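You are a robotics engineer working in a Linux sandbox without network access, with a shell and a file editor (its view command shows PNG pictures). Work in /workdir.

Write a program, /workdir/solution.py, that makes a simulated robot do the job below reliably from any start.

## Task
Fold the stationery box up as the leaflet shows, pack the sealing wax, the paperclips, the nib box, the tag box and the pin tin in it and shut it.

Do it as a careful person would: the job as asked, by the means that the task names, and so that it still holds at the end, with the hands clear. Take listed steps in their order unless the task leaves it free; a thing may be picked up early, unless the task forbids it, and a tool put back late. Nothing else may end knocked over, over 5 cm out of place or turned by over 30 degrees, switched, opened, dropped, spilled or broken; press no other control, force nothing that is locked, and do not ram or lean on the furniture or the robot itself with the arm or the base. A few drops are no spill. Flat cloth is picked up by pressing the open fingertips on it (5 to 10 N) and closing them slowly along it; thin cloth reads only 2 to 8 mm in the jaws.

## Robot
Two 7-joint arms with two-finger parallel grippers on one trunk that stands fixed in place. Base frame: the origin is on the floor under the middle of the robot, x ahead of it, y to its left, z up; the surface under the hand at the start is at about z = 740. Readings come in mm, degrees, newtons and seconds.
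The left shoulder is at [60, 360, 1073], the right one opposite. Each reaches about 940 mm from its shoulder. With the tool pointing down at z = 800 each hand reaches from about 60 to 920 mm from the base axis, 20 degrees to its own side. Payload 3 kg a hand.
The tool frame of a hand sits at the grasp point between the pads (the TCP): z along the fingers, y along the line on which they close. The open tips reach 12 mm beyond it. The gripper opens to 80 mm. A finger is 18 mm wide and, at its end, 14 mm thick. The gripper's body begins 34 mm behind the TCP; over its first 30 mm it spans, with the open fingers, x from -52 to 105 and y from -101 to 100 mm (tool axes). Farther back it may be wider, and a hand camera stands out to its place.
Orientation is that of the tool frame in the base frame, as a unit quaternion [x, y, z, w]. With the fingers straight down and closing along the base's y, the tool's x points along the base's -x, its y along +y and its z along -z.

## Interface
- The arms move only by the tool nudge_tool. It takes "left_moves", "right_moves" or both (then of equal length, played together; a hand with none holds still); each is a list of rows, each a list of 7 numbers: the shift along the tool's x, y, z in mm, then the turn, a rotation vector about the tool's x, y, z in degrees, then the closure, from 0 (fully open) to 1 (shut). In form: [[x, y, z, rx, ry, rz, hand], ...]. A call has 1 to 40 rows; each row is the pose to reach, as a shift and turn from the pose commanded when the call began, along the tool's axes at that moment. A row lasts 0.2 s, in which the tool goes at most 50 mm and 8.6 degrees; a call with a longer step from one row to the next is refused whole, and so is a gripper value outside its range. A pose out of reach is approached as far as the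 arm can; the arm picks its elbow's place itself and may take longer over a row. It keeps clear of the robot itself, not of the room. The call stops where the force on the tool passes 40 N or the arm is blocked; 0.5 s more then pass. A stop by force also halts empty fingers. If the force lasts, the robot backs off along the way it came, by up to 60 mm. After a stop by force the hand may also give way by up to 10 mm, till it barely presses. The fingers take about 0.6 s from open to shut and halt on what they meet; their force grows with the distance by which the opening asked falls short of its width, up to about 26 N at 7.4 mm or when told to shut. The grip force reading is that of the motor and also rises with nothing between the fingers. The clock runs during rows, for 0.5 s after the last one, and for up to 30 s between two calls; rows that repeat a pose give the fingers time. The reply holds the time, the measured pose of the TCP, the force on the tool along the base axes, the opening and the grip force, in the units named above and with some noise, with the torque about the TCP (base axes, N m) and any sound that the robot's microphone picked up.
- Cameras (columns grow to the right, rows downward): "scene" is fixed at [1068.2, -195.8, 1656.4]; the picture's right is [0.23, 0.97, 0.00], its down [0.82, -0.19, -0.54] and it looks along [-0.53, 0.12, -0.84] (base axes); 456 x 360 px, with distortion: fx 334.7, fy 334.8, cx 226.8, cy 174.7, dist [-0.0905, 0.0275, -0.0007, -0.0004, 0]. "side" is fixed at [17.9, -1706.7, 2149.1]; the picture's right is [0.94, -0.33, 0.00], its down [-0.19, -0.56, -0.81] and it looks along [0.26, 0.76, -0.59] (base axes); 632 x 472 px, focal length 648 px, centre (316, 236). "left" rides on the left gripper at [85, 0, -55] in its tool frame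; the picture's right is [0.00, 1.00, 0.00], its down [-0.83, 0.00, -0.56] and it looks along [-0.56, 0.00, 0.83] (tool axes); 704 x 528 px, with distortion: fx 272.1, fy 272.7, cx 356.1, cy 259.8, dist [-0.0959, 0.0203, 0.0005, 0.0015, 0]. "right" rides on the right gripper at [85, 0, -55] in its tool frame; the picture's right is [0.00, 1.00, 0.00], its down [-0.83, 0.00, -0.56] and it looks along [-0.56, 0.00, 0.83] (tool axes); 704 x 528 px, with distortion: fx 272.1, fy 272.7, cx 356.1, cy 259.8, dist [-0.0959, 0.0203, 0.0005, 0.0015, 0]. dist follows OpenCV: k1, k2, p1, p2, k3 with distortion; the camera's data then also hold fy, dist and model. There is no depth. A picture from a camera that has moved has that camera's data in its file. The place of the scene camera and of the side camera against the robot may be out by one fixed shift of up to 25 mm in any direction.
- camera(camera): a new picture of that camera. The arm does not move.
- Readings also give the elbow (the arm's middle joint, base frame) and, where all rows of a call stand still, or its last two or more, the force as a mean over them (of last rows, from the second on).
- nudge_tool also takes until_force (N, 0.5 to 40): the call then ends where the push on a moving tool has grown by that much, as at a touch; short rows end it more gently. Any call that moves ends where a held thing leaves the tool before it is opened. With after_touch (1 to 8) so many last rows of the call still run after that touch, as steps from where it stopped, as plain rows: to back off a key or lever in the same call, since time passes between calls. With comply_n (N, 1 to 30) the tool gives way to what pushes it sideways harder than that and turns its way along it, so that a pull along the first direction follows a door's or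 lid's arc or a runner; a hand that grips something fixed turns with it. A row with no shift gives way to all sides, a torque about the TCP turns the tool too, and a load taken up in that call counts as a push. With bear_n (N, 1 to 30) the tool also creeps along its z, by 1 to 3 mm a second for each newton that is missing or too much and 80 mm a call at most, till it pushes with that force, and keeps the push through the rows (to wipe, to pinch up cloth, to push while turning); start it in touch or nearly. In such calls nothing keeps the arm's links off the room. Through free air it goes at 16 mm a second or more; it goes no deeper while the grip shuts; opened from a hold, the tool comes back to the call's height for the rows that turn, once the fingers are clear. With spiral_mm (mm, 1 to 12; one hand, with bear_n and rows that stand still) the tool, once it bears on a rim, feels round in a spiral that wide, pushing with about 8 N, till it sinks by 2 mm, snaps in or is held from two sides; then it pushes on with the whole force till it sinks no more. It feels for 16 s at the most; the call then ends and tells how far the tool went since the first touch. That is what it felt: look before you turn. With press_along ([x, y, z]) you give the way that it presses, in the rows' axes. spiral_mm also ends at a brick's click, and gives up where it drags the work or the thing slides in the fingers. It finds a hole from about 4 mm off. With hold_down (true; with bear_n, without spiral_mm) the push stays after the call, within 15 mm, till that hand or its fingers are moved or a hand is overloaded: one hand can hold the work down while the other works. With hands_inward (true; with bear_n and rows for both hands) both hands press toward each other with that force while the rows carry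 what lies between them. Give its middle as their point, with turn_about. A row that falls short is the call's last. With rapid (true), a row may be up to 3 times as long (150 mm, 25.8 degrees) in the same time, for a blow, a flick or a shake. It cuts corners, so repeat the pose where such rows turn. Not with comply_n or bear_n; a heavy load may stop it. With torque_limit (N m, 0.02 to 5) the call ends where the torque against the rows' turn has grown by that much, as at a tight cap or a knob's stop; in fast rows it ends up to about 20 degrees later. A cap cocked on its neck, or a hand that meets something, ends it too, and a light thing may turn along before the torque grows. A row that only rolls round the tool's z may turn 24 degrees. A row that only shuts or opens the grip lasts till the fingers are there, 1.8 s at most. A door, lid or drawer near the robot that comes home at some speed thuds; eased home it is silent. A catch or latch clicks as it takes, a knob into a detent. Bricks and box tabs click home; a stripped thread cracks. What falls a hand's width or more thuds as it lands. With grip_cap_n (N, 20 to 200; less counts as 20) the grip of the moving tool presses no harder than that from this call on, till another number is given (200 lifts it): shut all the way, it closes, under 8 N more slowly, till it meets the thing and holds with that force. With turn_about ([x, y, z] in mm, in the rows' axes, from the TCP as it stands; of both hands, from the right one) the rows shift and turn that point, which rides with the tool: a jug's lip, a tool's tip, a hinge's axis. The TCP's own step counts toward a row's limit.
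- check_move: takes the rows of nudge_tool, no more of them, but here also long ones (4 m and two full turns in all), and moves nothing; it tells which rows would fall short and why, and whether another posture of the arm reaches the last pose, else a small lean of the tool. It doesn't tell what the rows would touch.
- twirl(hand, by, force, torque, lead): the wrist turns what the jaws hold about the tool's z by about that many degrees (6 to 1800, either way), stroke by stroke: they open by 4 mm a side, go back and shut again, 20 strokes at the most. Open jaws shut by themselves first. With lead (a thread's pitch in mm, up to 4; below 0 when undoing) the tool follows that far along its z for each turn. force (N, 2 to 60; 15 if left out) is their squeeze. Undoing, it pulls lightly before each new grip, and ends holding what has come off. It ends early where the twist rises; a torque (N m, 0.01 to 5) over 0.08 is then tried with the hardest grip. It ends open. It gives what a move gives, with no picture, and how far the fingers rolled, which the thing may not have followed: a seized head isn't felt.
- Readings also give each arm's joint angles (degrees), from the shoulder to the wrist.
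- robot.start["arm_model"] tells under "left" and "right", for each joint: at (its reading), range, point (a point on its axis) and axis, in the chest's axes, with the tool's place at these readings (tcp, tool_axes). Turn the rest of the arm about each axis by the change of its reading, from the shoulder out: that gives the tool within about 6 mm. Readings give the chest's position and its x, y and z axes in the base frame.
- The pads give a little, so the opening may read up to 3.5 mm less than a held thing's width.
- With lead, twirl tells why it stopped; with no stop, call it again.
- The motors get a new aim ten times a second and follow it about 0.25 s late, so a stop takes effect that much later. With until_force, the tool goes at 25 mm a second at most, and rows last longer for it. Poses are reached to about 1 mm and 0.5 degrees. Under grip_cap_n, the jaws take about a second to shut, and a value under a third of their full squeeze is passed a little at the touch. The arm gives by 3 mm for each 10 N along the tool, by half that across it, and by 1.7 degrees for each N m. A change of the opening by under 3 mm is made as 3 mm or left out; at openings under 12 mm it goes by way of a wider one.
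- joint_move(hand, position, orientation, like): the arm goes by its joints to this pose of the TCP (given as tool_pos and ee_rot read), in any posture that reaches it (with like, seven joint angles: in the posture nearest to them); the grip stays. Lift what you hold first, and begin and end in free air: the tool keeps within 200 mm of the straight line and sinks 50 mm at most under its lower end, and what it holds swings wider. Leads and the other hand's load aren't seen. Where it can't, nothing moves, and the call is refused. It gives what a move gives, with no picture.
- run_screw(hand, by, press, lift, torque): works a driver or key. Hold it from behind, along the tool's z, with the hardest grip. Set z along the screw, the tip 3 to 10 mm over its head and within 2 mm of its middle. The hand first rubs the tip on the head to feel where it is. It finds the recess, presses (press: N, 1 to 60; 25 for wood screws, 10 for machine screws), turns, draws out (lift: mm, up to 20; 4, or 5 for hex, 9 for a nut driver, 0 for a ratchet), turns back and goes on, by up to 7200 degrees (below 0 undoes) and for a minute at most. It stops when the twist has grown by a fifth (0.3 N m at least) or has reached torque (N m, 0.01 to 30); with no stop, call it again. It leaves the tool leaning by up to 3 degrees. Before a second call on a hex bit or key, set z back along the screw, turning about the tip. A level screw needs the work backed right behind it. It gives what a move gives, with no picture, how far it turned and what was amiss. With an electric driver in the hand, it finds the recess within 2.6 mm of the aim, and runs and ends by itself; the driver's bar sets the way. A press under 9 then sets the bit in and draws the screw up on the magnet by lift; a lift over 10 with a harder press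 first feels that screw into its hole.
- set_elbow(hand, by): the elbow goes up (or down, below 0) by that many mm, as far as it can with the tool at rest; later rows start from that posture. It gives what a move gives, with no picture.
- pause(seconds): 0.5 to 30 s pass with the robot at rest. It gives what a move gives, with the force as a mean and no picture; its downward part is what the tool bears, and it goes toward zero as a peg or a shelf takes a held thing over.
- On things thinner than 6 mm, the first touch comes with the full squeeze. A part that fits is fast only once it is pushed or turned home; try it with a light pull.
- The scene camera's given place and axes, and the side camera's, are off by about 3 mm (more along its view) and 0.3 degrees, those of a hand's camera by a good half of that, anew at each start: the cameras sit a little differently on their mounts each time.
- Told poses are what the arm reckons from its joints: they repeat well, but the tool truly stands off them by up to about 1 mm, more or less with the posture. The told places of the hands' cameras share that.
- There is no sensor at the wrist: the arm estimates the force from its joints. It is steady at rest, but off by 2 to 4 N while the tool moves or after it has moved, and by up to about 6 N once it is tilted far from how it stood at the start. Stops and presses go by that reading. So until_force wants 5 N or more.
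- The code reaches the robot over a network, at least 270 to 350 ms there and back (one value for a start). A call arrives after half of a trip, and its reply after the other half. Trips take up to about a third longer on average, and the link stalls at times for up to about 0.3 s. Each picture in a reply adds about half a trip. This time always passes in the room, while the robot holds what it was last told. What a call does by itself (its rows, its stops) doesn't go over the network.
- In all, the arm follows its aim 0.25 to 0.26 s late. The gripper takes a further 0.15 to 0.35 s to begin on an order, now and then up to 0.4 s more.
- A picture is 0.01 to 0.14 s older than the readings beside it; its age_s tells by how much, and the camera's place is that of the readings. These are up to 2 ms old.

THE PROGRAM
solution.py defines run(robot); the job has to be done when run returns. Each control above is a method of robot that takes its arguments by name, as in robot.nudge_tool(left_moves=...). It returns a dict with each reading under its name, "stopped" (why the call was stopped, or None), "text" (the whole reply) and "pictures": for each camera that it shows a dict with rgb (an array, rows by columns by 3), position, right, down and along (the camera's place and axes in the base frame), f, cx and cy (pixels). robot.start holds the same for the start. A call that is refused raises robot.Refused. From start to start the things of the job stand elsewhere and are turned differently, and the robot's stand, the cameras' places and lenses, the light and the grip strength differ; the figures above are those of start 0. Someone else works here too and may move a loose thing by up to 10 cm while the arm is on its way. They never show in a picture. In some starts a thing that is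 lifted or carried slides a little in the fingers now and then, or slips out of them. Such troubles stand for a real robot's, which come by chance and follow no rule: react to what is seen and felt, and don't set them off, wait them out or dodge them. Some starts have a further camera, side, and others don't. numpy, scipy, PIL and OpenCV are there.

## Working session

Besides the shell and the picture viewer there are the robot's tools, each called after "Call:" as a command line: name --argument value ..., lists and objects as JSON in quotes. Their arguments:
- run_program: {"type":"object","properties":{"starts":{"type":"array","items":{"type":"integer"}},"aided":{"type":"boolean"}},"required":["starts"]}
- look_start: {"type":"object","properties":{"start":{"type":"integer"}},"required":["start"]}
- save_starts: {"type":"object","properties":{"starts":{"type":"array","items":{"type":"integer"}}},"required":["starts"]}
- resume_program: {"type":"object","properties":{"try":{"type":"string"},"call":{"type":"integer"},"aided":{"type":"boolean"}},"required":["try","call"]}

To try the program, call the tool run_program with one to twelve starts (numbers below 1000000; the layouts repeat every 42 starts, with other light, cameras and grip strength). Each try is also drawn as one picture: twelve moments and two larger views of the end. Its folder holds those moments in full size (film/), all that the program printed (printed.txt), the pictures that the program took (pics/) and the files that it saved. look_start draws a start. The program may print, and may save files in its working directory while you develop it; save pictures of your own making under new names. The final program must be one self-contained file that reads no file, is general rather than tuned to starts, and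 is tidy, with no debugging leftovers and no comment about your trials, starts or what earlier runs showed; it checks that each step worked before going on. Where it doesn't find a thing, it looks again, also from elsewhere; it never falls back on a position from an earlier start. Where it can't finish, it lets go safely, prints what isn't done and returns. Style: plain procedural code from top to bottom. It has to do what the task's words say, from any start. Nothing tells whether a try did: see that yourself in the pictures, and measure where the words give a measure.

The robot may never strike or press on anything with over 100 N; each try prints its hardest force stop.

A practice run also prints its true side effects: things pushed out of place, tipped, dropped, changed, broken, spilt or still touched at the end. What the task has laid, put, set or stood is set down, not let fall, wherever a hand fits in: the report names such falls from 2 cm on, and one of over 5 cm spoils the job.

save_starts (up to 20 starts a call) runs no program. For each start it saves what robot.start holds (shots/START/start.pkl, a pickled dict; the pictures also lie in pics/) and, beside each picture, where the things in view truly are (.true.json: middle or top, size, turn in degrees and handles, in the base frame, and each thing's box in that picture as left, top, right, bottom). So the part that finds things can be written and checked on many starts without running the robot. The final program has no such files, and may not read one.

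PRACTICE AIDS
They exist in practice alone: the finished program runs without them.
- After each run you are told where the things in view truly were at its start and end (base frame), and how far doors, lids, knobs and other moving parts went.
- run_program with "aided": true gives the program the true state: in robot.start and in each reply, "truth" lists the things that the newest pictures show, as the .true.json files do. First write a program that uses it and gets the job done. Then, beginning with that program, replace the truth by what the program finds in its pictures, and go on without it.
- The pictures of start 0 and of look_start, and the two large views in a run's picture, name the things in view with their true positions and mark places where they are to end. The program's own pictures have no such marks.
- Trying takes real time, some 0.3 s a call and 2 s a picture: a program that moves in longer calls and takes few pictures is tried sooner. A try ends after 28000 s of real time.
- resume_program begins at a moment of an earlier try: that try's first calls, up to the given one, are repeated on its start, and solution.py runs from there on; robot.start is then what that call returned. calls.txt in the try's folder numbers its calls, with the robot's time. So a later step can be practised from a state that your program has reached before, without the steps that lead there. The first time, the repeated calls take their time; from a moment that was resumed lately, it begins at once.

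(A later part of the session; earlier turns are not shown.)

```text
truly, at the end (base frame, mm): stationery box middle [594.0, -68.0, 741.0], turned -2.0 degrees; sealing wax middle [556.0, -66.0, 752.0], turned -2.0 degrees; stationery box inside top [594.0, -66.0, 743.0], turned -2.0 degrees; paperclips middle [563.0, -21.0, 753.0], turned -3.0 degrees; nib box middle [557.0, -110.0, 752.0], turned 178.0 degrees; tag box middle [641.0, -79.0, 752.0], turned 178.0 degrees; pin tin middle [638.0, -30.0, 753.0], turned -122.0 degrees; stationery box wall top middle [591.0, -146.0, 790.0], turned to 80.0 degrees (shut 90.0, open 0.0); stationery box left front ear middle [524.0, -144.0, 766.0], turned to 89.6 degrees (shut 90.0, open 0.0); stationery box front wall middle [591.0, -150.0, 766.0], turned to 89.5 degrees (shut 90.0, open 0.0); stationery box inner wall middle [591.0, -143.0, 767.0], turned to 99.1 degrees (shut 90.0, open 0.0); stationery box lid flap middle [591.0, -139.0, 763.0], turned to 86.9 degrees (shut 90.0, open 0.0); stationery box lid middle [594.0, -62.0, 786.0], turned to 93.2 degrees (shut 90.0, open 0.0); stationery box left lid wing middle [502.0, -61.0, 768.0], turned to 89.8 degrees (shut 90.0, open 0.0); stationery box left side middle [498.0, -64.0, 766.0], turned to 90.0 degrees (shut 90.0, open 0.0); stationery box right lid wing middle [685.0, -68.0, 768.0], turned to 92.2 degrees (shut 90.0, open 0.0)
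truly, parts that move: stationery box left lid wing turns from 90 (shut) to 0 (open) degrees: 0 at the start, 0 to 159.4 on the way, 89.8 at the end; stationery box left back ear turns from 90 (shut) to 0 (open) degrees: 0 at the start, -30.9 to 146.8 on the way, 85.8 at the end; stationery box inner wall turns from 90 (shut) to 0 (open) degrees: 0 at the start, 0 to 110.5 on the way, 99.1 at the end; stationery box lid turns from 90 (shut) to 0 (open) degrees: 0 at the start, -0.9 to 93.2 on the way, 93.2 at the end; stationery box back wall turns from 90 (shut) to 0 (open) degrees: -0 at the start, -0.1 to 90.5 on the way, 89.3 at the end; stationery box wall top turns from 90 (shut) to 0 (open) degrees: -0 at the start, -0.1 to 98.6 on the way, 80 at the end; stationery box left side turns from 90 (shut) to 0 (open) degrees: 0 at the start, 0 to 147.4 on the way, 90 at the end; stationery box front wall turns from 90 (shut) to 0 (open) degrees: -0 at the start, -0 to 90.6 on the way, 89.5 at the end
The box is folded, packed and shut.

start 324: the program ran to its end; ended at 1170 s after 518 calls; force stops 0; side effects: none; picture: runs/109_start324/film.png
truly, at the start (base frame, mm): stationery box middle [569.0, 106.0, 741.0], turned 18.0 degrees; sealing wax middle [495.0, -160.0, 749.0], turned 6.0 degrees; stationery box inside top [569.0, 107.0, 743.0], turned 18.0 degrees; paperclips middle [566.0, -281.0, 750.0], turned -11.0 degrees; nib box middle [465.0, 479.0, 749.0], turned -156.0 degrees; tag box middle [684.0, 481.0, 749.0], turned 27.0 degrees; pin tin middle [634.0, -162.0, 750.0], turned -89.0 degrees; stationery box right lid wing middle [610.0, 339.0, 741.0], turned to 0.0 degrees (shut 90.0, open 0.0); stationery box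 lid middle [506.0, 302.0, 741.0], turned to 0.0 degrees (shut 90.0, open 0.0); stationery box back wall middle [537.0, 206.0, 741.0], turned to -0.0 degrees (shut 90.0, open 0.0); stationery box right back ear middle [652.0, 243.0, 741.0], turned to 0.0 degrees (shut 90.0, open 0.0); stationery box left front ear middle [488.0, -34.0, 741.0], turned to -0.0 degrees (shut 90.0, open 0.0); stationery box inner wall middle [619.0, -47.0, 741.0], turned to 0.0 degrees (shut 90.0, open 0.0); stationery box wall top middle [610.0, -21.0, 741.0], turned to -0.0 degrees (shut 90.0, open 0.0); stationery box front wall middle [602.0, 5.0, 741.0], turned to -0.0 degrees (shut 90.0, open 0.0); stationery box lid flap middle [476.0, 393.0, 741.0], turned to 0.0 degrees (shut 90.0, open 0.0)
truly, at the end (base frame, mm): stationery box middle [569.0, -71.0, 741.0], turned 1.0 degrees; sealing wax middle [531.0, -72.0, 752.0], turned 0.0 degrees; stationery box inside top [569.0, -70.0, 743.0], turned 1.0 degrees; paperclips middle [534.0, -26.0, 753.0], turned 1.0 degrees; nib box middle [533.0, -113.0, 752.0], turned -179.0 degrees; tag box middle [616.0, -78.0, 752.0], turned 1.0 degrees; pin tin middle [610.0, -29.0, 753.0], turned -46.0 degrees; stationery box wall top middle [570.0, -150.0, 790.0], turned to 79.8 degrees (shut 90.0, open 0.0); stationery box front wall middle [570.0, -153.0, 766.0], turned to 89.5 degrees (shut 90.0, open 0.0); stationery box inner wall middle [570.0, -146.0, 767.0], turned to 99.2 degrees (shut 90.0, open 0.0); stationery box lid flap middle [570.0, -142.0, 768.0], turned to 86.5 degrees (shut 90.0, open 0.0); stationery box left front ear middle [502.0, -151.0, 766.0], turned to 89.6 degrees (shut 90.0, open 0.0); stationery box right front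 ear middle [637.0, -149.0, 766.0], turned to 89.6 degrees (shut 90.0, open 0.0); stationery box lid middle [569.0, -64.0, 789.0], turned to 93.2 degrees (shut 90.0, open 0.0); stationery box left lid wing middle [477.0, -68.0, 770.0], turned to 89.8 degrees (shut 90.0, open 0.0); stationery box left side middle [472.0, -73.0, 766.0], turned to 89.9 degrees (shut 90.0, open 0.0)
truly, parts that move: stationery box right lid wing turns from 90 (shut) to 0 (open) degrees: 0 at the start, 0 to 157.9 on the way, 92.7 at the end; stationery box lid turns from 90 (shut) to 0 (open) degrees: 0 at the start, 0 to 93.2 on the way, 93.2 at the end; stationery box back wall turns from 90 (shut) to 0 (open) degrees: -0 at the start, -0.1 to 90.6 on the way, 87.4 at the end; stationery box right back ear turns from 90 (shut) to 0 (open) degrees: 0 at the start, -40.9 to 145.9 on the way, 85.2 at the end; stationery box left front ear turns from 90 (shut) to 0 (open) degrees: -0 at the start, -25.4 to 147.3 on the way, 89.6 at the end; stationery box inner wall turns from 90 (shut) to 0 (open) degrees: 0 at the start, 0 to 112.3 on the way, 99.2 at the end; stationery box wall top turns from 90 (shut) to 0 (open) degrees: -0 at the start, -0.1 to 97.3 on the way, 79.8 at the end; stationery box front wall turns from 90 (shut) to 0 (open) degrees: -0 at the start, -0 to 90.6 on the way, 89.5 at the end
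A step broke off: stopped in row 5 (right hand): the held thing left the tool; the commanded pose is now the measured one.
The box is folded, packed and shut.

start 326: the program ran to its end; ended at 1121 s after 475 calls; force stops 0; side effects: none; picture: runs/109_start326/film.png
truly, at the start (base frame, mm): stationery box middle [593.0, -21.0, 741.0], turned -16.0 degrees; sealing wax middle [520.0, -308.0, 749.0], turned -33.0 degrees; stationery box inside top [594.0, -19.0, 743.0], turned -16.0 degrees; paperclips middle [687.0, -290.0, 750.0], turned 142.0 degrees; nib box middle [743.0, 420.0, 749.0], turned -63.0 degrees; tag box middle [535.0, 356.0, 749.0], turned -18.0 degrees; pin tin middle [591.0, -417.0, 750.0], turned 0.0 degrees; stationery box inner wall middle [549.0, -174.0, 741.0], turned to 0.0 degrees (shut 90.0, open 0.0); stationery box wall top middle [556.0, -148.0, 741.0], turned to -0.0 degrees (shut 90.0, open 0.0); stationery box front wall middle [564.0, -122.0, 741.0], turned to -0.0 degrees (shut 90.0, open 0.0); stationery box left front ear middle [447.0, -90.0, 741.0], turned to -0.0 degrees (shut 90.0, open 0.0); stationery box lid middle [651.0, 178.0, 741.0], turned to 0.0 degrees (shut 90.0, open 0.0); stationery box back wall middle [623.0, 81.0, 741.0], turned to -0.0 degrees (shut 90.0, open 0.0); stationery box left lid wing middle [545.0, 211.0, 741.0], turned to 0.0 degrees (shut 90.0, open 0.0); stationery box right front ear middle [679.0, -157.0, 741.0], turned to -0.0 degrees (shut 90.0, open 0.0); stationery box left back ear middle [507.0, 114.0, 741.0], turned to 0.0 degrees (shut 90.0, open 0.0)
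truly, at the end (base frame, mm): stationery box middle [582.0, -71.0, 741.0], turned -2.0 degrees; stationery box inside top [582.0, -69.0, 743.0], turned -2.0 degrees; nib box middle [545.0, -112.0, 752.0], turned 178.0 degrees; tag box middle [630.0, -80.0, 752.0], turned -2.0 degrees; stationery box wall top middle [579.0, -149.0, 790.0], turned to 80.0 degrees (shut 90.0, open 0.0); stationery box front wall middle [579.0, -153.0, 766.0], turned to 89.5 degrees (shut 90.0, open 0.0); stationery box left front ear middle [511.0, -147.0, 766.0], turned to 89.6 degrees (shut 90.0, open 0.0); stationery box inner wall middle [579.0, -146.0, 767.0], turned to 99.0 degrees (shut 90.0, open 0.0); stationery box lid flap middle [579.0, -142.0, 763.0], turned to 87.8 degrees (shut 90.0, open 0.0); stationery box right front ear middle [646.0, -152.0, 766.0], turned to 89.6 degrees (shut 90.0, open 0.0); stationery box lid middle [582.0, -66.0, 786.0], turned to 92.5 degrees (shut 90.0, open 0.0); stationery box left lid wing middle [490.0, -65.0, 768.0], turned to 89.5 degrees (shut 90.0, open 0.0); stationery box left side middle [485.0, -67.0, 766.0], turned to 89.6 degrees (shut 90.0, open 0.0); stationery box right lid wing middle [672.0, -72.0, 768.0], turned to 93.7 degrees (shut 90.0, open 0.0); stationery box right side middle [678.0, -75.0, 766.0], turned to 89.4 degrees (shut 90.0, open 0.0); stationery box left back ear middle [515.0, 10.0, 766.0], turned to 89.6 degrees (shut 90.0, open 0.0)
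truly, parts that move: stationery box inner wall turns from 90 (shut) to 0 (open) degrees: 0 at the start, 0 to 110.6 on the way, 99 at the end; stationery box wall top turns from 90 (shut) to 0 (open) degrees: -0 at the start, -0.1 to 97.4 on the way, 80 at the end; stationery box front wall turns from 90 (shut) to 0 (open) degrees: -0 at the start, -0 to 90.5 on the way, 89.5 at the end; stationery box left front ear turns from 90 (shut) to 0 (open) degrees: -0 at the start, -27.2 to 149.1 on the way, 89.6 at the end; stationery box lid turns from 90 (shut) to 0 (open) degrees: 0 at the start, 0 to 92.5 on the way, 92.5 at the end; stationery box back wall turns from 90 (shut) to 0 (open) degrees: -0 at the start, -0.1 to 90.5 on the way, 90 at the end; stationery box left lid wing turns from 90 (shut) to 0 (open) degrees: 0 at the start, 0 to 161.9 on the way, 89.5 at the end; stationery box right front ear turns from 90 (shut) to 0 (open) degrees: -0 at the start, -42.1 to 149.1 on the way, 89.6 at the end
The box is folded, packed and shut.

start 329: the program ran to its end; ended at 1243 s after 548 calls; force stops 1, the hardest at 40 N; side effects: none; picture: runs/109_start329/film.png
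truly, at the start (base frame, mm): stationery box middle [543.0, 69.0, 741.0], turned 15.0 degrees; sealing wax middle [586.0, -227.0, 749.0], turned -172.0 degrees; stationery box inside top [542.0, 71.0, 743.0], turned 15.0 degrees; paperclips middle [473.0, -306.0, 750.0], turned 79.0 degrees; nib box middle [682.0, 392.0, 749.0], turned 21.0 degrees; tag box middle [442.0, 454.0, 749.0], turned -63.0 degrees; pin tin middle [719.0, -206.0, 750.0], turned 129.0 degrees; stationery box right lid wing middle [594.0, 301.0, 741.0], turned to 0.0 degrees (shut 90.0, open 0.0); stationery box lid flap middle [462.0, 361.0, 741.0], turned to 0.0 degrees (shut 90.0, open 0.0); stationery box lid middle [488.0, 268.0, 741.0], turned to -0.0 degrees (shut 90.0, open 0.0); stationery box right back ear middle [631.0, 203.0, 741.0], turned to 0.0 degrees (shut 90.0, open 0.0); stationery box back wall middle [515.0, 171.0, 741.0], turned to -0.0 degrees (shut 90.0, open 0.0); stationery box inner wall middle [585.0, -85.0, 741.0], turned to -0.0 degrees (shut 90.0, open 0.0); stationery box wall top middle [578.0, -59.0, 741.0], turned to -0.0 degrees (shut 90.0, open 0.0); stationery box left lid wing middle [381.0, 242.0, 741.0], turned to 0.0 degrees (shut 90.0, open 0.0); stationery box front wall middle [571.0, -33.0, 741.0], turned to -0.0 degrees (shut 90.0, open 0.0)
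truly, at the end (base frame, mm): stationery box middle [553.0, -71.0, 741.0], turned 0.0 degrees; sealing wax middle [515.0, -70.0, 752.0], turned 179.0 degrees; stationery box inside top [553.0, -69.0, 743.0], turned 0.0 degrees; paperclips middle [519.0, -24.0, 753.0], turned 180.0 degrees; nib box middle [518.0, -113.0, 752.0], turned 0.0 degrees; tag box middle [602.0, -80.0, 752.0], turned 1.0 degrees; pin tin middle [596.0, -28.0, 753.0], turned 172.0 degrees; stationery box wall top middle [553.0, -150.0, 790.0], turned to 80.4 degrees (shut 90.0, open 0.0); stationery box front wall middle [553.0, -153.0, 766.0], turned to 89.5 degrees (shut 90.0, open 0.0); stationery box inner wall middle [553.0, -146.0, 767.0], turned to 98.6 degrees (shut 90.0, open 0.0); stationery box lid flap middle [553.0, -141.0, 768.0], turned to 86.3 degrees (shut 90.0, open 0.0); stationery box left front ear middle [486.0, -149.0, 766.0], turned to 89.6 degrees (shut 90.0, open 0.0); stationery box right front ear middle [621.0, -150.0, 766.0], turned to 89.6 degrees (shut 90.0, open 0.0); stationery box lid middle [553.0, -64.0, 788.0], turned to 93.4 degrees (shut 90.0, open 0.0); stationery box left lid wing middle [461.0, -67.0, 770.0], turned to 89.4 degrees (shut 90.0, open 0.0); stationery box left side middle [457.0, -71.0, 766.0], turned to 89.9 degrees (shut 90.0, open 0.0)
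truly, parts that move: stationery box right lid wing turns from 90 (shut) to 0 (open) degrees: 0 at the start, 0 to 160 on the way, 94.2 at the end; stationery box lid flap turns from 90 (shut) to 0 (open) degrees: 0 at the start, 0 to 135.5 on the way, 86.3 at the end; stationery box lid turns from 90 (shut) to 0 (open) degrees: -0 at the start, -0 to 93.4 on the way, 93.4 at the end; stationery box right back ear turns from 90 (shut) to 0 (open) degrees: 0 at the start, -43.5 to 147.8 on the way, 86.5 at the end; stationery box back wall turns from 90 (shut) to 0 (open) degrees: -0 at the start, -0.7 to 90.1 on the way, 87.4 at the end; stationery box inner wall turns from 90 (shut) to 0 (open) degrees: -0 at the start, -0.4 to 107.7 on the way, 98.6 at the end; stationery box wall top turns from 90 (shut) to 0 (open) degrees: -0 at the start, -0.1 to 97.7 on the way, 80.4 at the end; stationery box left lid wing turns from 90 (shut) to 0 (open) degrees: 0 at the start, 0 to 159 on the way, 89.4 at the end
A step broke off: stopped in row 1 (left hand): the force on the tool passed its limit at 40 N (the readings are from after the stop); the commanded pose is now the measured one.
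A step broke off: stopped in row 13 (right hand): the held thing left the tool; the commanded pose is now the measured one.
The box is folded, packed and shut.

start 330: the program ran to its end; ended at 1121 s after 495 calls; force stops 0; side effects: none; picture: runs/109_start330/film.png
truly, at the start (base frame, mm): stationery box middle [628.0, 87.0, 741.0], turned 17.0 degrees; sealing wax middle [809.0, -276.0, 749.0], turned 35.0 degrees; stationery box inside top [627.0, 88.0, 743.0], turned 17.0 degrees; paperclips middle [656.0, -273.0, 750.0], turned -35.0 degrees; nib box middle [689.0, 454.0, 749.0], turned 179.0 degrees; tag box middle [619.0, 567.0, 749.0], turned -111.0 degrees; pin tin middle [654.0, -164.0, 750.0], turned -153.0 degrees; stationery box inner wall middle [675.0, -66.0, 741.0], turned to -0.0 degrees (shut 90.0, open 0.0); stationery box left lid wing middle [461.0, 254.0, 741.0], turned to 0.0 degrees (shut 90.0, open 0.0); stationery box wall top middle [667.0, -41.0, 741.0], turned to -0.0 degrees (shut 90.0, open 0.0); stationery box left back ear middle [482.0, 152.0, 741.0], turned to 0.0 degrees (shut 90.0, open 0.0); stationery box left front ear middle [544.0, -51.0, 741.0], turned to -0.0 degrees (shut 90.0, open 0.0); stationery box front wall middle [659.0, -14.0, 741.0], turned to -0.0 degrees (shut 90.0, open 0.0); stationery box lid middle [567.0, 284.0, 741.0], turned to -0.0 degrees (shut 90.0, open 0.0); stationery box back wall middle [597.0, 188.0, 741.0], turned to -0.0 degrees (shut 90.0, open 0.0); stationery box left side middle [512.0, 51.0, 741.0], turned to 0.0 degrees (shut 90.0, open 0.0)
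truly, at the end (base frame, mm): stationery box middle [646.0, -71.0, 741.0], turned -1.0 degrees; sealing wax middle [609.0, -70.0, 752.0], turned -1.0 degrees; stationery box inside top [646.0, -69.0, 743.0], turned -1.0 degrees; paperclips middle [611.0, -26.0, 753.0], turned -1.0 degrees; nib box middle [608.0, -112.0, 752.0], turned 179.0 degrees; tag box middle [691.0, -80.0, 752.0], turned 0.0 degrees; pin tin middle [689.0, -31.0, 753.0], turned -113.0 degrees; stationery box wall top middle [644.0, -150.0, 790.0], turned to 79.7 degrees (shut 90.0, open 0.0); stationery box left front ear middle [577.0, -148.0, 766.0], turned to 89.6 degrees (shut 90.0, open 0.0); stationery box lid flap middle [645.0, -141.0, 771.0], turned to 87.3 degrees (shut 90.0, open 0.0); stationery box front wall middle [644.0, -153.0, 766.0], turned to 89.5 degrees (shut 90.0, open 0.0); stationery box inner wall middle [645.0, -146.0, 767.0], turned to 99.3 degrees (shut 90.0, open 0.0); stationery box left lid wing middle [554.0, -66.0, 772.0], turned to 89.5 degrees (shut 90.0, open 0.0); stationery box left side middle [549.0, -70.0, 766.0], turned to 89.9 degrees (shut 90.0, open 0.0); stationery box lid middle [646.0, -64.0, 790.0], turned to 92.3 degrees (shut 90.0, open 0.0); stationery box right front ear middle [712.0, -150.0, 766.0], turned to 89.6 degrees (shut 90.0, open 0.0)
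truly, parts that move: stationery box inner wall turns from 90 (shut) to 0 (open) degrees: -0 at the start, -0 to 111.6 on the way, 99.3 at the end; stationery box left lid wing turns from 90 (shut) to 0 (open) degrees: 0 at the start, 0 to 156 on the way, 89.5 at the end; stationery box wall top turns from 90 (shut) to 0 (open) degrees: -0 at the start, -0.1 to 97.6 on the way, 79.7 at the end; stationery box left back ear turns from 90 (shut) to 0 (open) degrees: 0 at the start, -30.6 to 142.9 on the way, 85.5 at the end; stationery box left front ear turns from 90 (shut) to 0 (open) degrees: -0 at the start, -26.3 to 148.6 on the way, 89.6 at the end; stationery box front wall turns from 90 (shut) to 0 (open) degrees: -0 at the start, -0 to 90.6 on the way, 89.5 at the end; stationery box lid turns from 90 (shut) to 0 (open) degrees: -0 at the start, -0 to 92.3 on the way, 92.3 at the end; stationery box back wall turns from 90 (shut) to 0 (open) degrees: -0 at the start, -0 to 90.6 on the way, 87.3 at the end
The box is folded, packed and shut.

start 332: the program ran to its end; ended at 1159 s after 499 calls; force stops 0; side effects: none; picture: runs/109_start332/film.png
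truly, at the start (base frame, mm): stationery box middle [559.0, 320.0, 741.0], turned 170.0 degrees; sealing wax middle [617.0, -60.0, 749.0], turned 21.0 degrees; stationery box inside top [558.0, 319.0, 743.0], turned 170.0 degrees; paperclips middle [460.0, -64.0, 750.0], turned -83.0 degrees; nib box middle [657.0, 584.0, 749.0], turned -90.0 degrees; tag box middle [456.0, 565.0, 749.0], turned -29.0 degrees; pin tin middle [483.0, -297.0, 750.0], turned -143.0 degrees; stationery box lid flap middle [505.0, 23.0, 741.0], turned to 0.0 degrees (shut 90.0, open 0.0); stationery box lid middle [522.0, 117.0, 741.0], turned to 0.0 degrees (shut 90.0, open 0.0); stationery box right lid wing middle [413.0, 134.0, 741.0], turned to 0.0 degrees (shut 90.0, open 0.0); stationery box left lid wing middle [630.0, 95.0, 741.0], turned to 0.0 degrees (shut 90.0, open 0.0); stationery box right side middle [440.0, 342.0, 741.0], turned to 0.0 degrees (shut 90.0, open 0.0); stationery box right front ear middle [459.0, 448.0, 741.0], turned to -0.0 degrees (shut 90.0, open 0.0); stationery box back wall middle [540.0, 216.0, 741.0], turned to -0.0 degrees (shut 90.0, open 0.0); stationery box right back ear middle [421.0, 238.0, 741.0], turned to 0.0 degrees (shut 90.0, open 0.0); stationery box left back ear middle [658.0, 195.0, 741.0], turned to 0.0 degrees (shut 90.0, open 0.0)
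truly, at the end (base frame, mm): stationery box middle [548.0, 74.0, 741.0], turned -180.0 degrees; sealing wax middle [508.0, 70.0, 752.0], turned 0.0 degrees; stationery box inside top [548.0, 73.0, 743.0], turned -180.0 degrees; nib box middle [514.0, 29.0, 752.0], turned -180.0 degrees; tag box middle [595.0, 65.0, 752.0], turned 0.0 degrees; pin tin middle [590.0, 113.0, 753.0], turned -103.0 degrees; stationery box wall top middle [547.0, 153.0, 790.0], turned to 79.9 degrees (shut 90.0, open 0.0); stationery box lid flap middle [547.0, 145.0, 776.0], turned to 88.6 degrees (shut 90.0, open 0.0); stationery box front wall middle [547.0, 156.0, 766.0], turned to 89.5 degrees (shut 90.0, open 0.0); stationery box inner wall middle [547.0, 149.0, 767.0], turned to 99.1 degrees (shut 90.0, open 0.0); stationery box right front ear middle [480.0, 153.0, 766.0], turned to 89.6 degrees (shut 90.0, open 0.0); stationery box left front ear middle [615.0, 153.0, 766.0], turned to 89.6 degrees (shut 90.0, open 0.0); stationery box lid middle [548.0, 67.0, 792.0], turned to 90.6 degrees (shut 90.0, open 0.0); stationery box right lid wing middle [456.0, 70.0, 774.0], turned to 89.7 degrees (shut 90.0, open 0.0); stationery box left lid wing middle [638.0, 71.0, 774.0], turned to 94.7 degrees (shut 90.0, open 0.0); stationery box right side middle [451.0, 74.0, 766.0], turned to 89.8 degrees (shut 90.0, open 0.0)
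truly, parts that move: stationery box lid flap turns from 90 (shut) to 0 (open) degrees: 0 at the start, 0 to 134.6 on the way, 88.6 at the end; stationery box lid turns from 90 (shut) to 0 (open) degrees: 0 at the start, 0 to 92 on the way, 90.6 at the end; stationery box right lid wing turns from 90 (shut) to 0 (open) degrees: 0 at the start, 0 to 156.7 on the way, 89.7 at the end; stationery box left lid wing turns from 90 (shut) to 0 (open) degrees: 0 at the start, 0 to 160.8 on the way, 94.7 at the end; stationery box right side turns from 90 (shut) to 0 (open) degrees: 0 at the start, 0 to 147.7 on the way, 89.8 at the end; stationery box right front ear turns from 90 (shut) to 0 (open) degrees: -0 at the start, -26.5 to 145.5 on the way, 89.6 at the end; stationery box back wall turns from 90 (shut) to 0 (open) degrees: -0 at the start, -0.5 to 90.6 on the way, 87.2 at the end; stationery box right back ear turns from 90 (shut) to 0 (open) degrees: 0 at the start, -32.3 to 142.2 on the way, 85.4 at the end
A step broke off: the nib box has moved.
The box is folded, packed and shut.

start 333: the program ran to its end; ended at 1232 s after 524 calls; force stops 0; side effects: none; picture: runs/109_start333/film.png
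truly, at the start (base frame, mm): stationery box middle [581.0, 169.0, 741.0], turned 20.0 degrees; sealing wax middle [563.0, -107.0, 749.0], turned -8.0 degrees; stationery box inside top [580.0, 171.0, 743.0], turned 20.0 degrees; paperclips middle [676.0, -124.0, 750.0], turned 32.0 degrees; nib box middle [565.0, 621.0, 749.0], turned -13.0 degrees; tag box middle [669.0, 546.0, 749.0], turned 162.0 degrees; pin tin middle [571.0, -193.0, 750.0], turned -45.0 degrees; stationery box left lid wing middle [407.0, 329.0, 741.0], turned to 0.0 degrees (shut 90.0, open 0.0); stationery box lid middle [512.0, 363.0, 741.0], turned to 0.0 degrees (shut 90.0, open 0.0); stationery box left back ear middle [432.0, 228.0, 741.0], turned to 0.0 degrees (shut 90.0, open 0.0); stationery box lid flap middle [480.0, 454.0, 741.0], turned to 0.0 degrees (shut 90.0, open 0.0); stationery box back wall middle [546.0, 269.0, 741.0], turned to -0.0 degrees (shut 90.0, open 0.0); stationery box right lid wing middle [615.0, 403.0, 741.0], turned to 0.0 degrees (shut 90.0, open 0.0); stationery box left side middle [467.0, 129.0, 741.0], turned to 0.0 degrees (shut 90.0, open 0.0); stationery box right back ear middle [659.0, 309.0, 741.0], turned to 0.0 degrees (shut 90.0, open 0.0); stationery box inner wall middle [635.0, 18.0, 741.0], turned to 0.0 degrees (shut 90.0, open 0.0)
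truly, at the end (base frame, mm): stationery box middle [552.0, -71.0, 741.0], turned 4.0 degrees; sealing wax middle [513.0, -74.0, 752.0], turned 4.0 degrees; stationery box inside top [551.0, -69.0, 743.0], turned 4.0 degrees; paperclips middle [515.0, -28.0, 753.0], turned 3.0 degrees; nib box middle [518.0, -117.0, 752.0], turned 3.0 degrees; tag box middle [599.0, -77.0, 752.0], turned -176.0 degrees; pin tin middle [593.0, -25.0, 753.0], turned 8.0 degrees; stationery box wall top middle [557.0, -149.0, 790.0], turned to 80.1 degrees (shut 90.0, open 0.0); stationery box lid flap middle [556.0, -141.0, 771.0], turned to 87.3 degrees (shut 90.0, open 0.0); stationery box front wall middle [557.0, -152.0, 766.0], turned to 89.5 degrees (shut 90.0, open 0.0); stationery box inner wall middle [557.0, -145.0, 767.0], turned to 98.9 degrees (shut 90.0, open 0.0); stationery box left front ear middle [490.0, -154.0, 766.0], turned to 89.6 degrees (shut 90.0, open 0.0); stationery box right front ear middle [624.0, -144.0, 766.0], turned to 89.6 degrees (shut 90.0, open 0.0); stationery box lid middle [551.0, -64.0, 790.0], turned to 92.2 degrees (shut 90.0, open 0.0); stationery box left lid wing middle [460.0, -73.0, 772.0], turned to 90.1 degrees (shut 90.0, open 0.0); stationery box left side middle [455.0, -77.0, 766.0], turned to 89.9 degrees (shut 90.0, open 0.0)
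truly, parts that move: stationery box left lid wing turns from 90 (shut) to 0 (open) degrees: 0 at the start, 0 to 157.9 on the way, 90.1 at the end; stationery box lid turns from 90 (shut) to 0 (open) degrees: 0 at the start, -1.3 to 92.2 on the way, 92.2 at the end; stationery box left back ear turns from 90 (shut) to 0 (open) degrees: 0 at the start, -31.5 to 143.3 on the way, 85.7 at the end; stationery box lid flap turns from 90 (shut) to 0 (open) degrees: 0 at the start, 0 to 136 on the way, 87.3 at the end; stationery box back wall turns from 90 (shut) to 0 (open) degrees: -0 at the start, -0.1 to 90.6 on the way, 87.4 at the end; stationery box right lid wing turns from 90 (shut) to 0 (open) degrees: 0 at the start, 0 to 160.1 on the way, 94.2 at the end; stationery box left side turns from 90 (shut) to 0 (open) degrees: 0 at the start, 0 to 147.5 on the way, 89.9 at the end; stationery box right back ear turns from 90 (shut) to 0 (open) degrees: 0 at the start, -40.8 to 148.4 on the way, 87.2 at the end
A step broke off: the tag box has moved.
A step broke off: stopped in row 7 (left hand): the held thing left the tool; the commanded pose is now the measured one.
The box is folded, packed and shut.
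```

```bash
cd /workdir; for s in 316 318 319 326 332; do echo == $s; ls runs/109_start$s; ls runs/109_start$s/pics | tail -14 | tr '\n' ' '; echo; done; grep -n "40 N\|left the tool" runs/109_start*/calls.txt | cut -c1-260; head -5 runs/109_start329/calls.txt
```

```text
== 316
calls.txt
film
film.png
pics
printed.txt
solution.py
559_right.json 559_right.png 561_left.json 561_left.png 562_right.json 562_right.png 571_left.json 571_left.png 572_right.json 572_right.png 584_left.json 584_left.png 585_right.json 585_right.png 
== 318
calls.txt
film
film.png
pics
printed.txt
solution.py
522_right.json 522_right.png 524_left.json 524_left.png 525_right.json 525_right.png 535_left.json 535_left.png 536_right.json 536_right.png 547_left.json 547_left.png 548_right.json 548_right.png 
== 319
calls.txt
film
film.png
pics
printed.txt
solution.py
525_right.json 525_right.png 527_left.json 527_left.png 528_right.json 528_right.png 537_left.json 537_left.png 538_right.json 538_right.png 550_left.json 550_left.png 551_right.json 551_right.png 
== 326
calls.txt
film
film.png
pics
printed.txt
solution.py
507_right.json 507_right.png 509_left.json 509_left.png 510_right.json 510_right.png 520_left.json 520_left.png 521_right.json 521_right.png 533_left.json 533_left.png 534_right.json 534_right.png 
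== 332
calls.txt
film
film.png
pics
printed.txt
solution.py
532_right.json 532_right.png 534_left.json 534_left.png 535_right.json 535_right.png 545_left.json 545_left.png 546_right.json 546_right.png 557_left.json 557_left.png 558_right.json 558_right.png 
1 0.9 s nudge_tool
2 3.4 s nudge_tool
3 3.7 s camera
4 4.3 s camera
5 8.6 s nudge_tool
```

View /workdir/runs/109_start326/film.png

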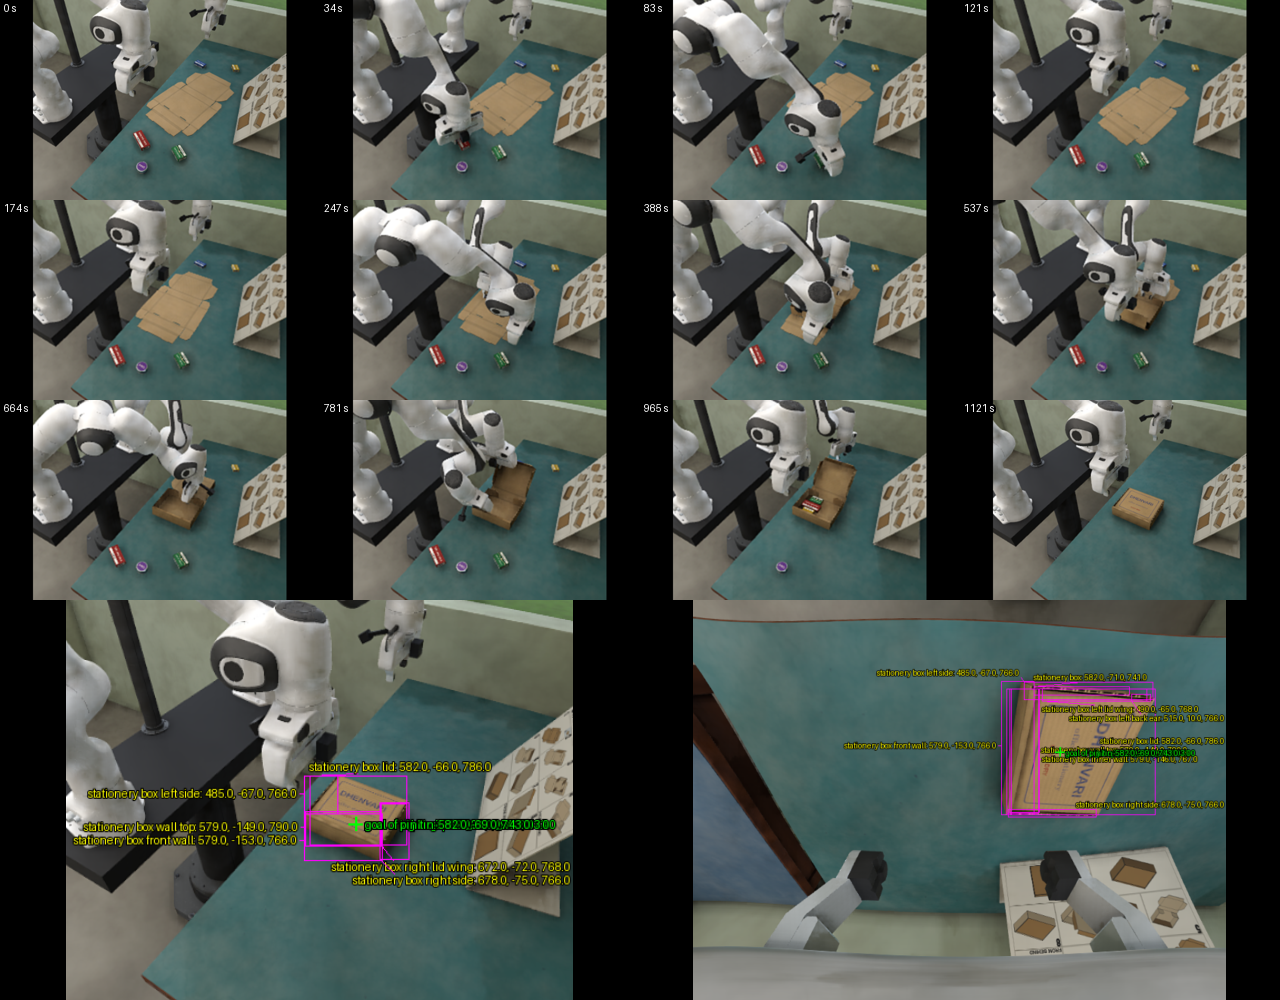

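```bash
cd /workdir; ls runs/109_start326/pics/*.png | xargs -n1 basename | tail -30 | tr '\n' ' '; echo; grep -n "def pack_things" -A60 solution.py | head -120; grep -n "def shut_box" -A50 solution.py
```

```text
421_right.png 424_right.png 426_right.png 428_right.png 439_right.png 441_right.png 443_right.png 446_left.png 448_left.png 459_left.png 461_left.png 463_left.png 465_left.png 468_left.png 479_left.png 481_left.png 483_left.png 485_right.png 487_right.png 499_right.png 501_right.png 503_right.png 506_left.png 507_right.png 509_left.png 510_right.png 520_left.png 521_right.png 533_left.png 534_right.png 
1514:def pack_things():
1515-    plan = packing_plan()
1516-    for _ in range(24):
1517-        left = [name for name, place in plan.items() if not is_packed(name, place)]
1518-        if not left:
1519-            return
1520-        inside = [name for name in left if abs(toward_lid(name)) < WALL_Y]
1521-        name = max(inside, key=lambda name: job.things[name]['z']) if inside else left[0]
1522-        hand = hand_at((toward_lid(name) - WALL_Y) * EY)
1523-        handle(hand, name, room_for_folding(job.box), plan[name])
1524-    raise Trouble(f'the {left[0]} is not in its place in the box')
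1525-
1526-
1527-def on_flap(lid, flap, radius):
1528-    """The pose that pushes on the flap's outer face while the back wall stands upright."""
1529-    point = on_lid(90, lid, LID_LENGTH, 0) + turn(EX, 90 + lid + flap) @ vec(0, radius, -CARD / 2)
1530-    return touching(point, attitude(-EY, -EY, 28), part=HEEL)
1531-
1532-
1533-def shut_lid():
1534-    """One hand brings the lid over and presses it shut; the other tucks the flap in."""
1535-    hand, helper = hand_at(EY), hand_at(-EY)
1536-    hover({helper: on_side_wall(), hand: behind_lid(14, 1, 160)})
1537-    pinch(helper, on_side_wall())
1538-    move(hand, behind_lid(*LID_WAY[1]))
1539-    move(hand, *(behind_lid(*place) for place in LID_WAY[2:]), behind_lid(90, 40, 135), step=9)
1540-    set_width(helper, 24)
1541-    waiting = touching(vec(0, -150, 85), attitude(-EY, -EY, 28))
1542-    clear = job.aim[helper].position - 35 * job.aim[helper].axes[:, 2]
1543-    move(helper, job.aim[helper]._replace(position=clear), waiting, step=20)
1544-    move(hand, behind_lid(90, 55, 125), behind_lid(90, 65, 108), behind_lid(90, 71, 95), step=5)
1545-    look({'back': 90, 'lid': 70})
1546-    move_both({hand: [behind_lid(90, 71, 95)], helper: [on_flap(71, 55, 28)]}, step=12)
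1547-    move(helper, on_flap(71, 90, 24), on_flap(71, 110, 24), step=3)
1548-    move_both({hand: [behind_lid(90, lid, 95) for lid in range(72, 80)],
1549-               helper: [on_flap(lid, 181 - lid, 24) for lid in range(72, 80)]}, step=4, rest=1)
1550-    move(helper, touching(vec(0, -100, 66), attitude(-EY, -EY, 28)), step=5)
1551-    move_both({hand: [behind_lid(90, lid, 95) for lid in (84, 88, 91, 94.5)]}, step=2.5)
1552-    wait(SETTING_TIME)
1553-    move(hand, raised(job.aim[hand], 20), step=4)
1554-
1555-
1556-def shut_box():
1557-    look_from_home()
1558-    for _ in range(4):
1559-        attempt(shut_lid)
1560-        job.box.update(back=60, lid=30)
1561-        go_home()
1562-        wait(3)
1563-        look({'back': 88, 'lid': 90})
1564-        if job.box['back'] + job.box['lid'] > 172:
1565-            return
1566-    raise Trouble('the lid does not stay shut')
1567-
1568-
1569-# ------------------------------------------------------------------ the job
1570-
1571-def begin(robot):
1572-    job.robot, job.reply = robot, robot.start
1573-    job.aim = {hand: measured(hand) for hand in SIDE_OF}
1574-    job.table_tint, job.mount, job.things, job.packed = {}, {}, {}, set()
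1556:def shut_box():
1557-    look_from_home()
1558-    for _ in range(4):
1559-        attempt(shut_lid)
1560-        job.box.update(back=60, lid=30)
1561-        go_home()
1562-        wait(3)
1563-        look({'back': 88, 'lid': 90})
1564-        if job.box['back'] + job.box['lid'] > 172:
1565-            return
1566-    raise Trouble('the lid does not stay shut')
1567-
1568-
1569-# ------------------------------------------------------------------ the job
1570-
1571-def begin(robot):
1572-    job.robot, job.reply = robot, robot.start
1573-    job.aim = {hand: measured(hand) for hand in SIDE_OF}
1574-    job.table_tint, job.mount, job.things, job.packed = {}, {}, {}, set()
1575-    job.clicks, job.rolled, job.least_room = 0, False, -CARD_GIVES
1576-    job.box, job.level = dict.fromkeys(BOX_STEPS, 0), dict.fromkeys(SIDE_OF, 0)
1577-    move_both({hand: [job.aim[hand]] for hand in SIDE_OF}, grip_cap_n=GRIP_FORCE)
1578-
1579-
1580-def run(robot):
1581-    begin(robot)
1582-    stages = {'finding the things': find_everything, 'placing the blank': place_blank,
1583-              'folding the box': fold_box, 'packing it': pack_things, 'shutting it': shut_box}
1584-    try:
1585-        for what, stage in list(stages.items()):
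1586-            stage()
1587-            del stages[what]
1588-        print('The box is folded, packed and shut.')
1589-    except (Trouble, robot.Refused) as trouble:
1590-        print(f"Stopped, because {trouble}. Not done: {', '.join(stages)}.")
1591-        with suppress(Trouble, robot.Refused):
1592-            go_home()
```

```bash
cd /workdir; cat > packed_montage.py <<'E'
import sys,glob,os
from PIL import Image,ImageDraw
run=sys.argv[1]
ds=sorted(glob.glob(f'runs/{run}_start*'))
W,H=470,352
out=Image.new('RGB',(W*4,H*((len(ds)+3)//4)))
for i,d in enumerate(ds):
    ps=sorted(glob.glob(d+'/pics/*.png'))
    im=Image.open(ps[-9]).convert('RGB').crop((117,40,587,392))
    ImageDraw.Draw(im).text((4,4),d.split('start')[1]+' '+os.path.basename(ps[-9]),fill='yellow')
    out.paste(im,(i%4*W,i//4*H))
out.save(f'packed_{run}.png')
E
python packed_montage.py 109
```

```text
(no output)
```

View /workdir/packed_109.png

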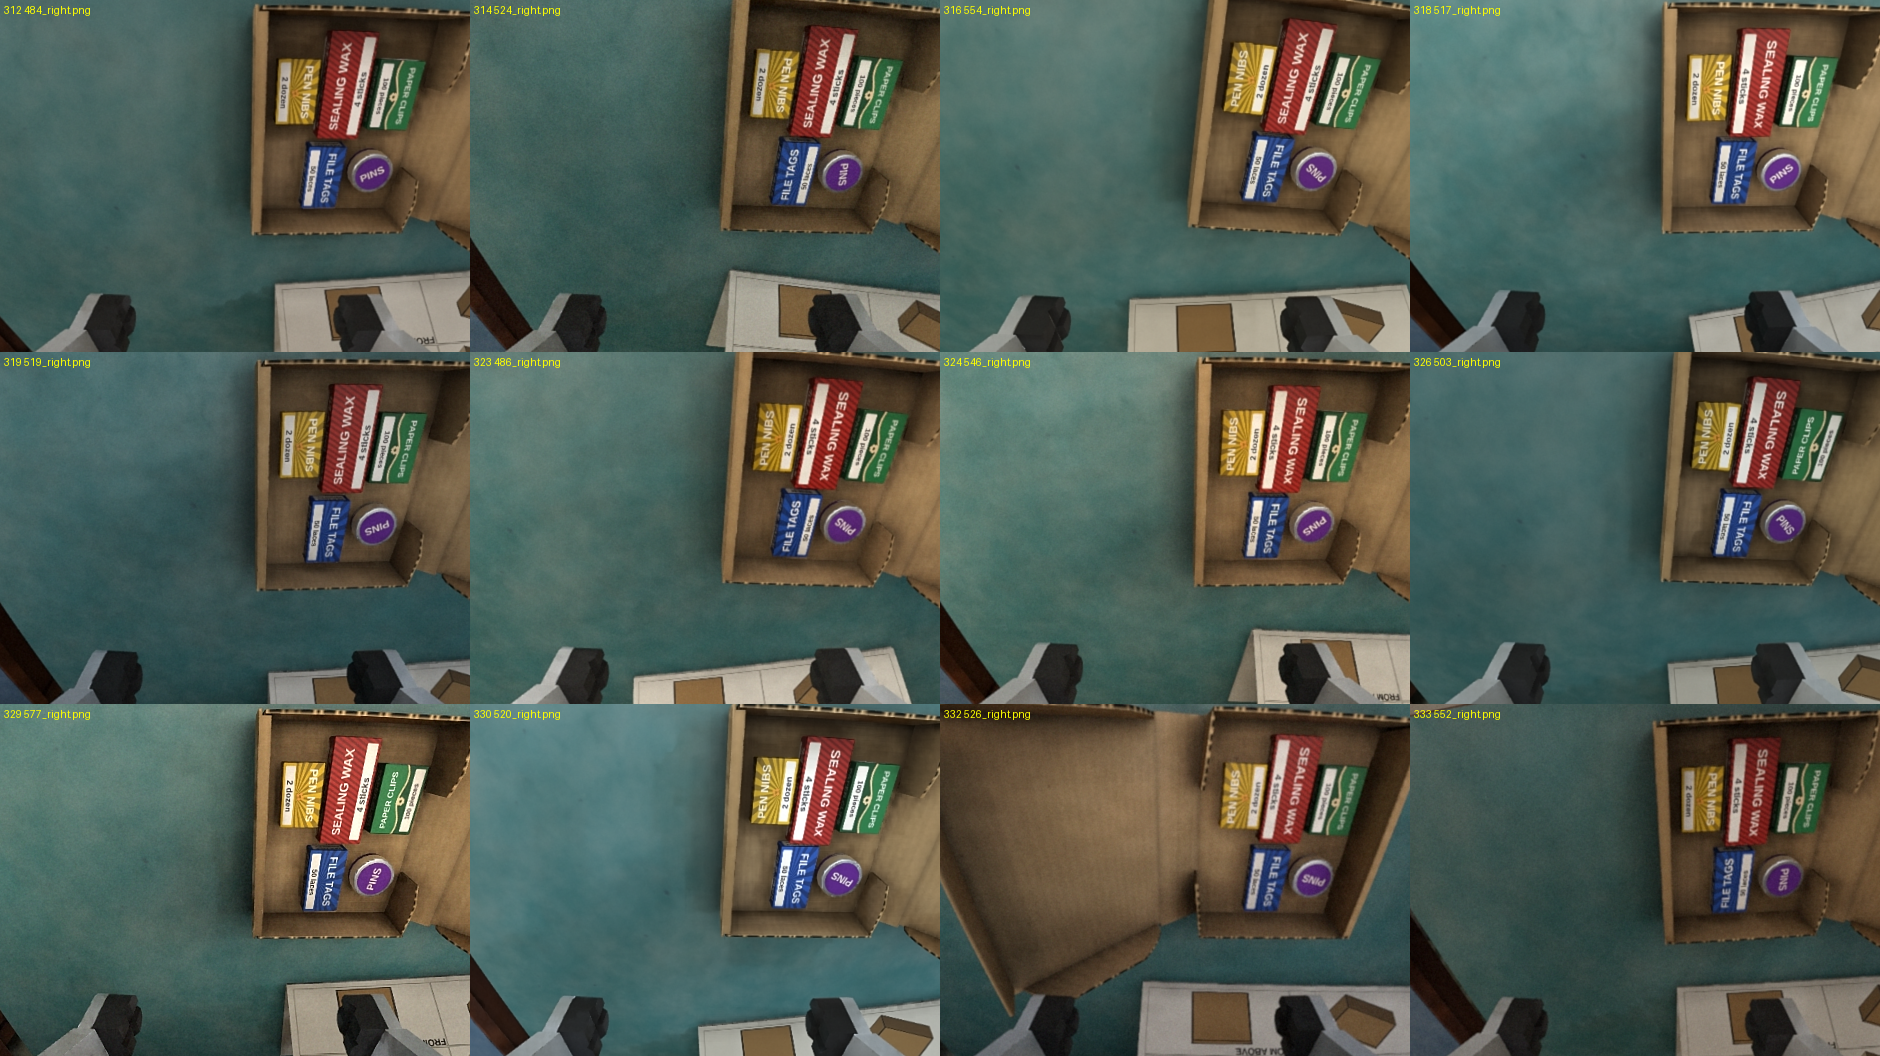

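View /workdir/runs/109_start329/film.png

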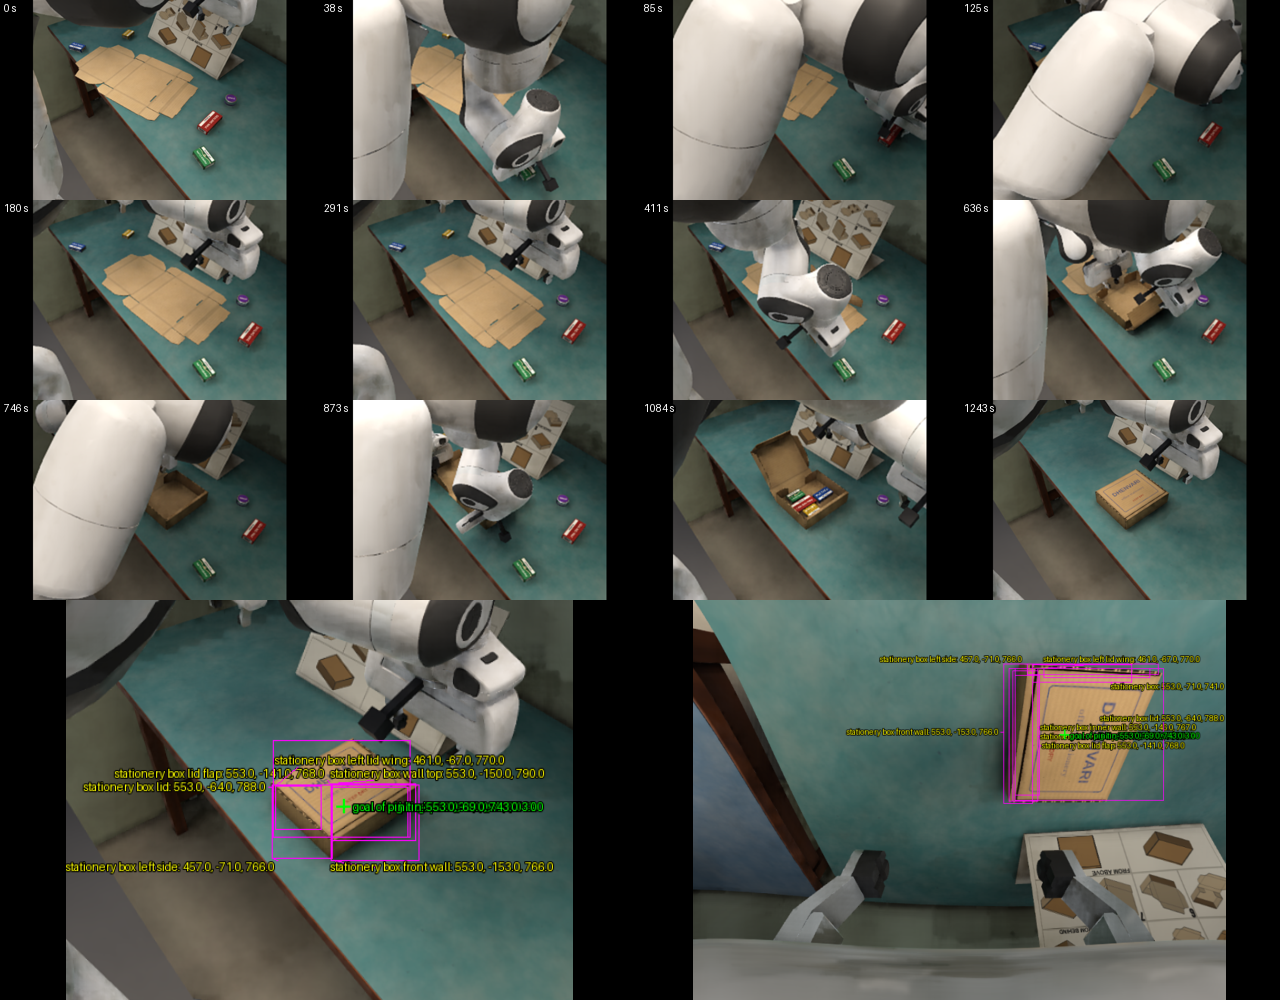

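```bash
cd /workdir; awk '$2>175 && $2<360' runs/109_start329/calls.txt | tr '\n' ';' | sed 's/nudge_tool/n/g'; echo; echo; ls src; ls *.png | grep -i leaf
```

```text
90 176.3 s n;91 179.8 s n;92 180.8 s n;93 181.2 s camera;94 181.7 s camera;95 185.4 s n;96 185.8 s camera;97 186.3 s camera;98 189.0 s n;99 191.2 s n;100 192.5 s n;101 194.5 s n;102 198.0 s n;103 199.1 s n;104 199.4 s camera;105 200.0 s camera;106 203.6 s n;107 203.9 s camera;108 204.5 s camera;109 207.2 s n;110 209.2 s n;111 210.5 s n;112 212.2 s n;113 215.6 s n;114 216.7 s n;115 217.0 s camera;116 217.6 s camera;117 221.2 s n;118 221.5 s camera;119 224.5 s n;120 224.9 s camera;121 226.7 s n;122 229.2 s n;123 230.7 s n;124 233.0 s n;125 236.5 s n;126 237.9 s n;127 239.4 s n;128 241.2 s n;129 242.9 s n;130 246.4 s n;131 246.7 s camera;132 249.6 s n;133 249.9 s camera;134 253.4 s n;135 253.7 s camera;136 256.5 s n;137 259.4 s n;138 263.2 s n;139 263.5 s camera;140 264.1 s camera;141 266.8 s n;142 268.8 s n;143 273.9 s n;144 274.9 s n;145 275.3 s camera;146 275.8 s camera;147 280.6 s n;148 281.0 s camera;149 281.5 s camera;150 284.2 s n;151 286.0 s n;152 291.3 s n;153 292.3 s n;154 292.7 s camera;155 293.3 s camera;156 298.1 s n;157 298.5 s camera;158 299.0 s camera;159 301.8 s n;160 304.8 s n;161 307.3 s n;162 308.9 s n;163 311.1 s n;164 312.4 s n;165 315.2 s n;166 316.6 s n;167 316.9 s camera;168 317.5 s camera;169 320.4 s n;170 322.1 s n;171 323.9 s n;172 330.0 s n;173 336.3 s pause;174 339.1 s n;175 344.2 s n;176 345.2 s n;177 347.1 s joint_move;178 347.5 s camera;179 348.0 s camera;180 355.3 s n;181 355.6 s camera;182 356.2 s camera;183 358.9 s n;

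10_model.py
20_vision.py
30_motion.py
40_things.py
45_blank.py
50_fold.py
60_pack.py
90_run.py
```

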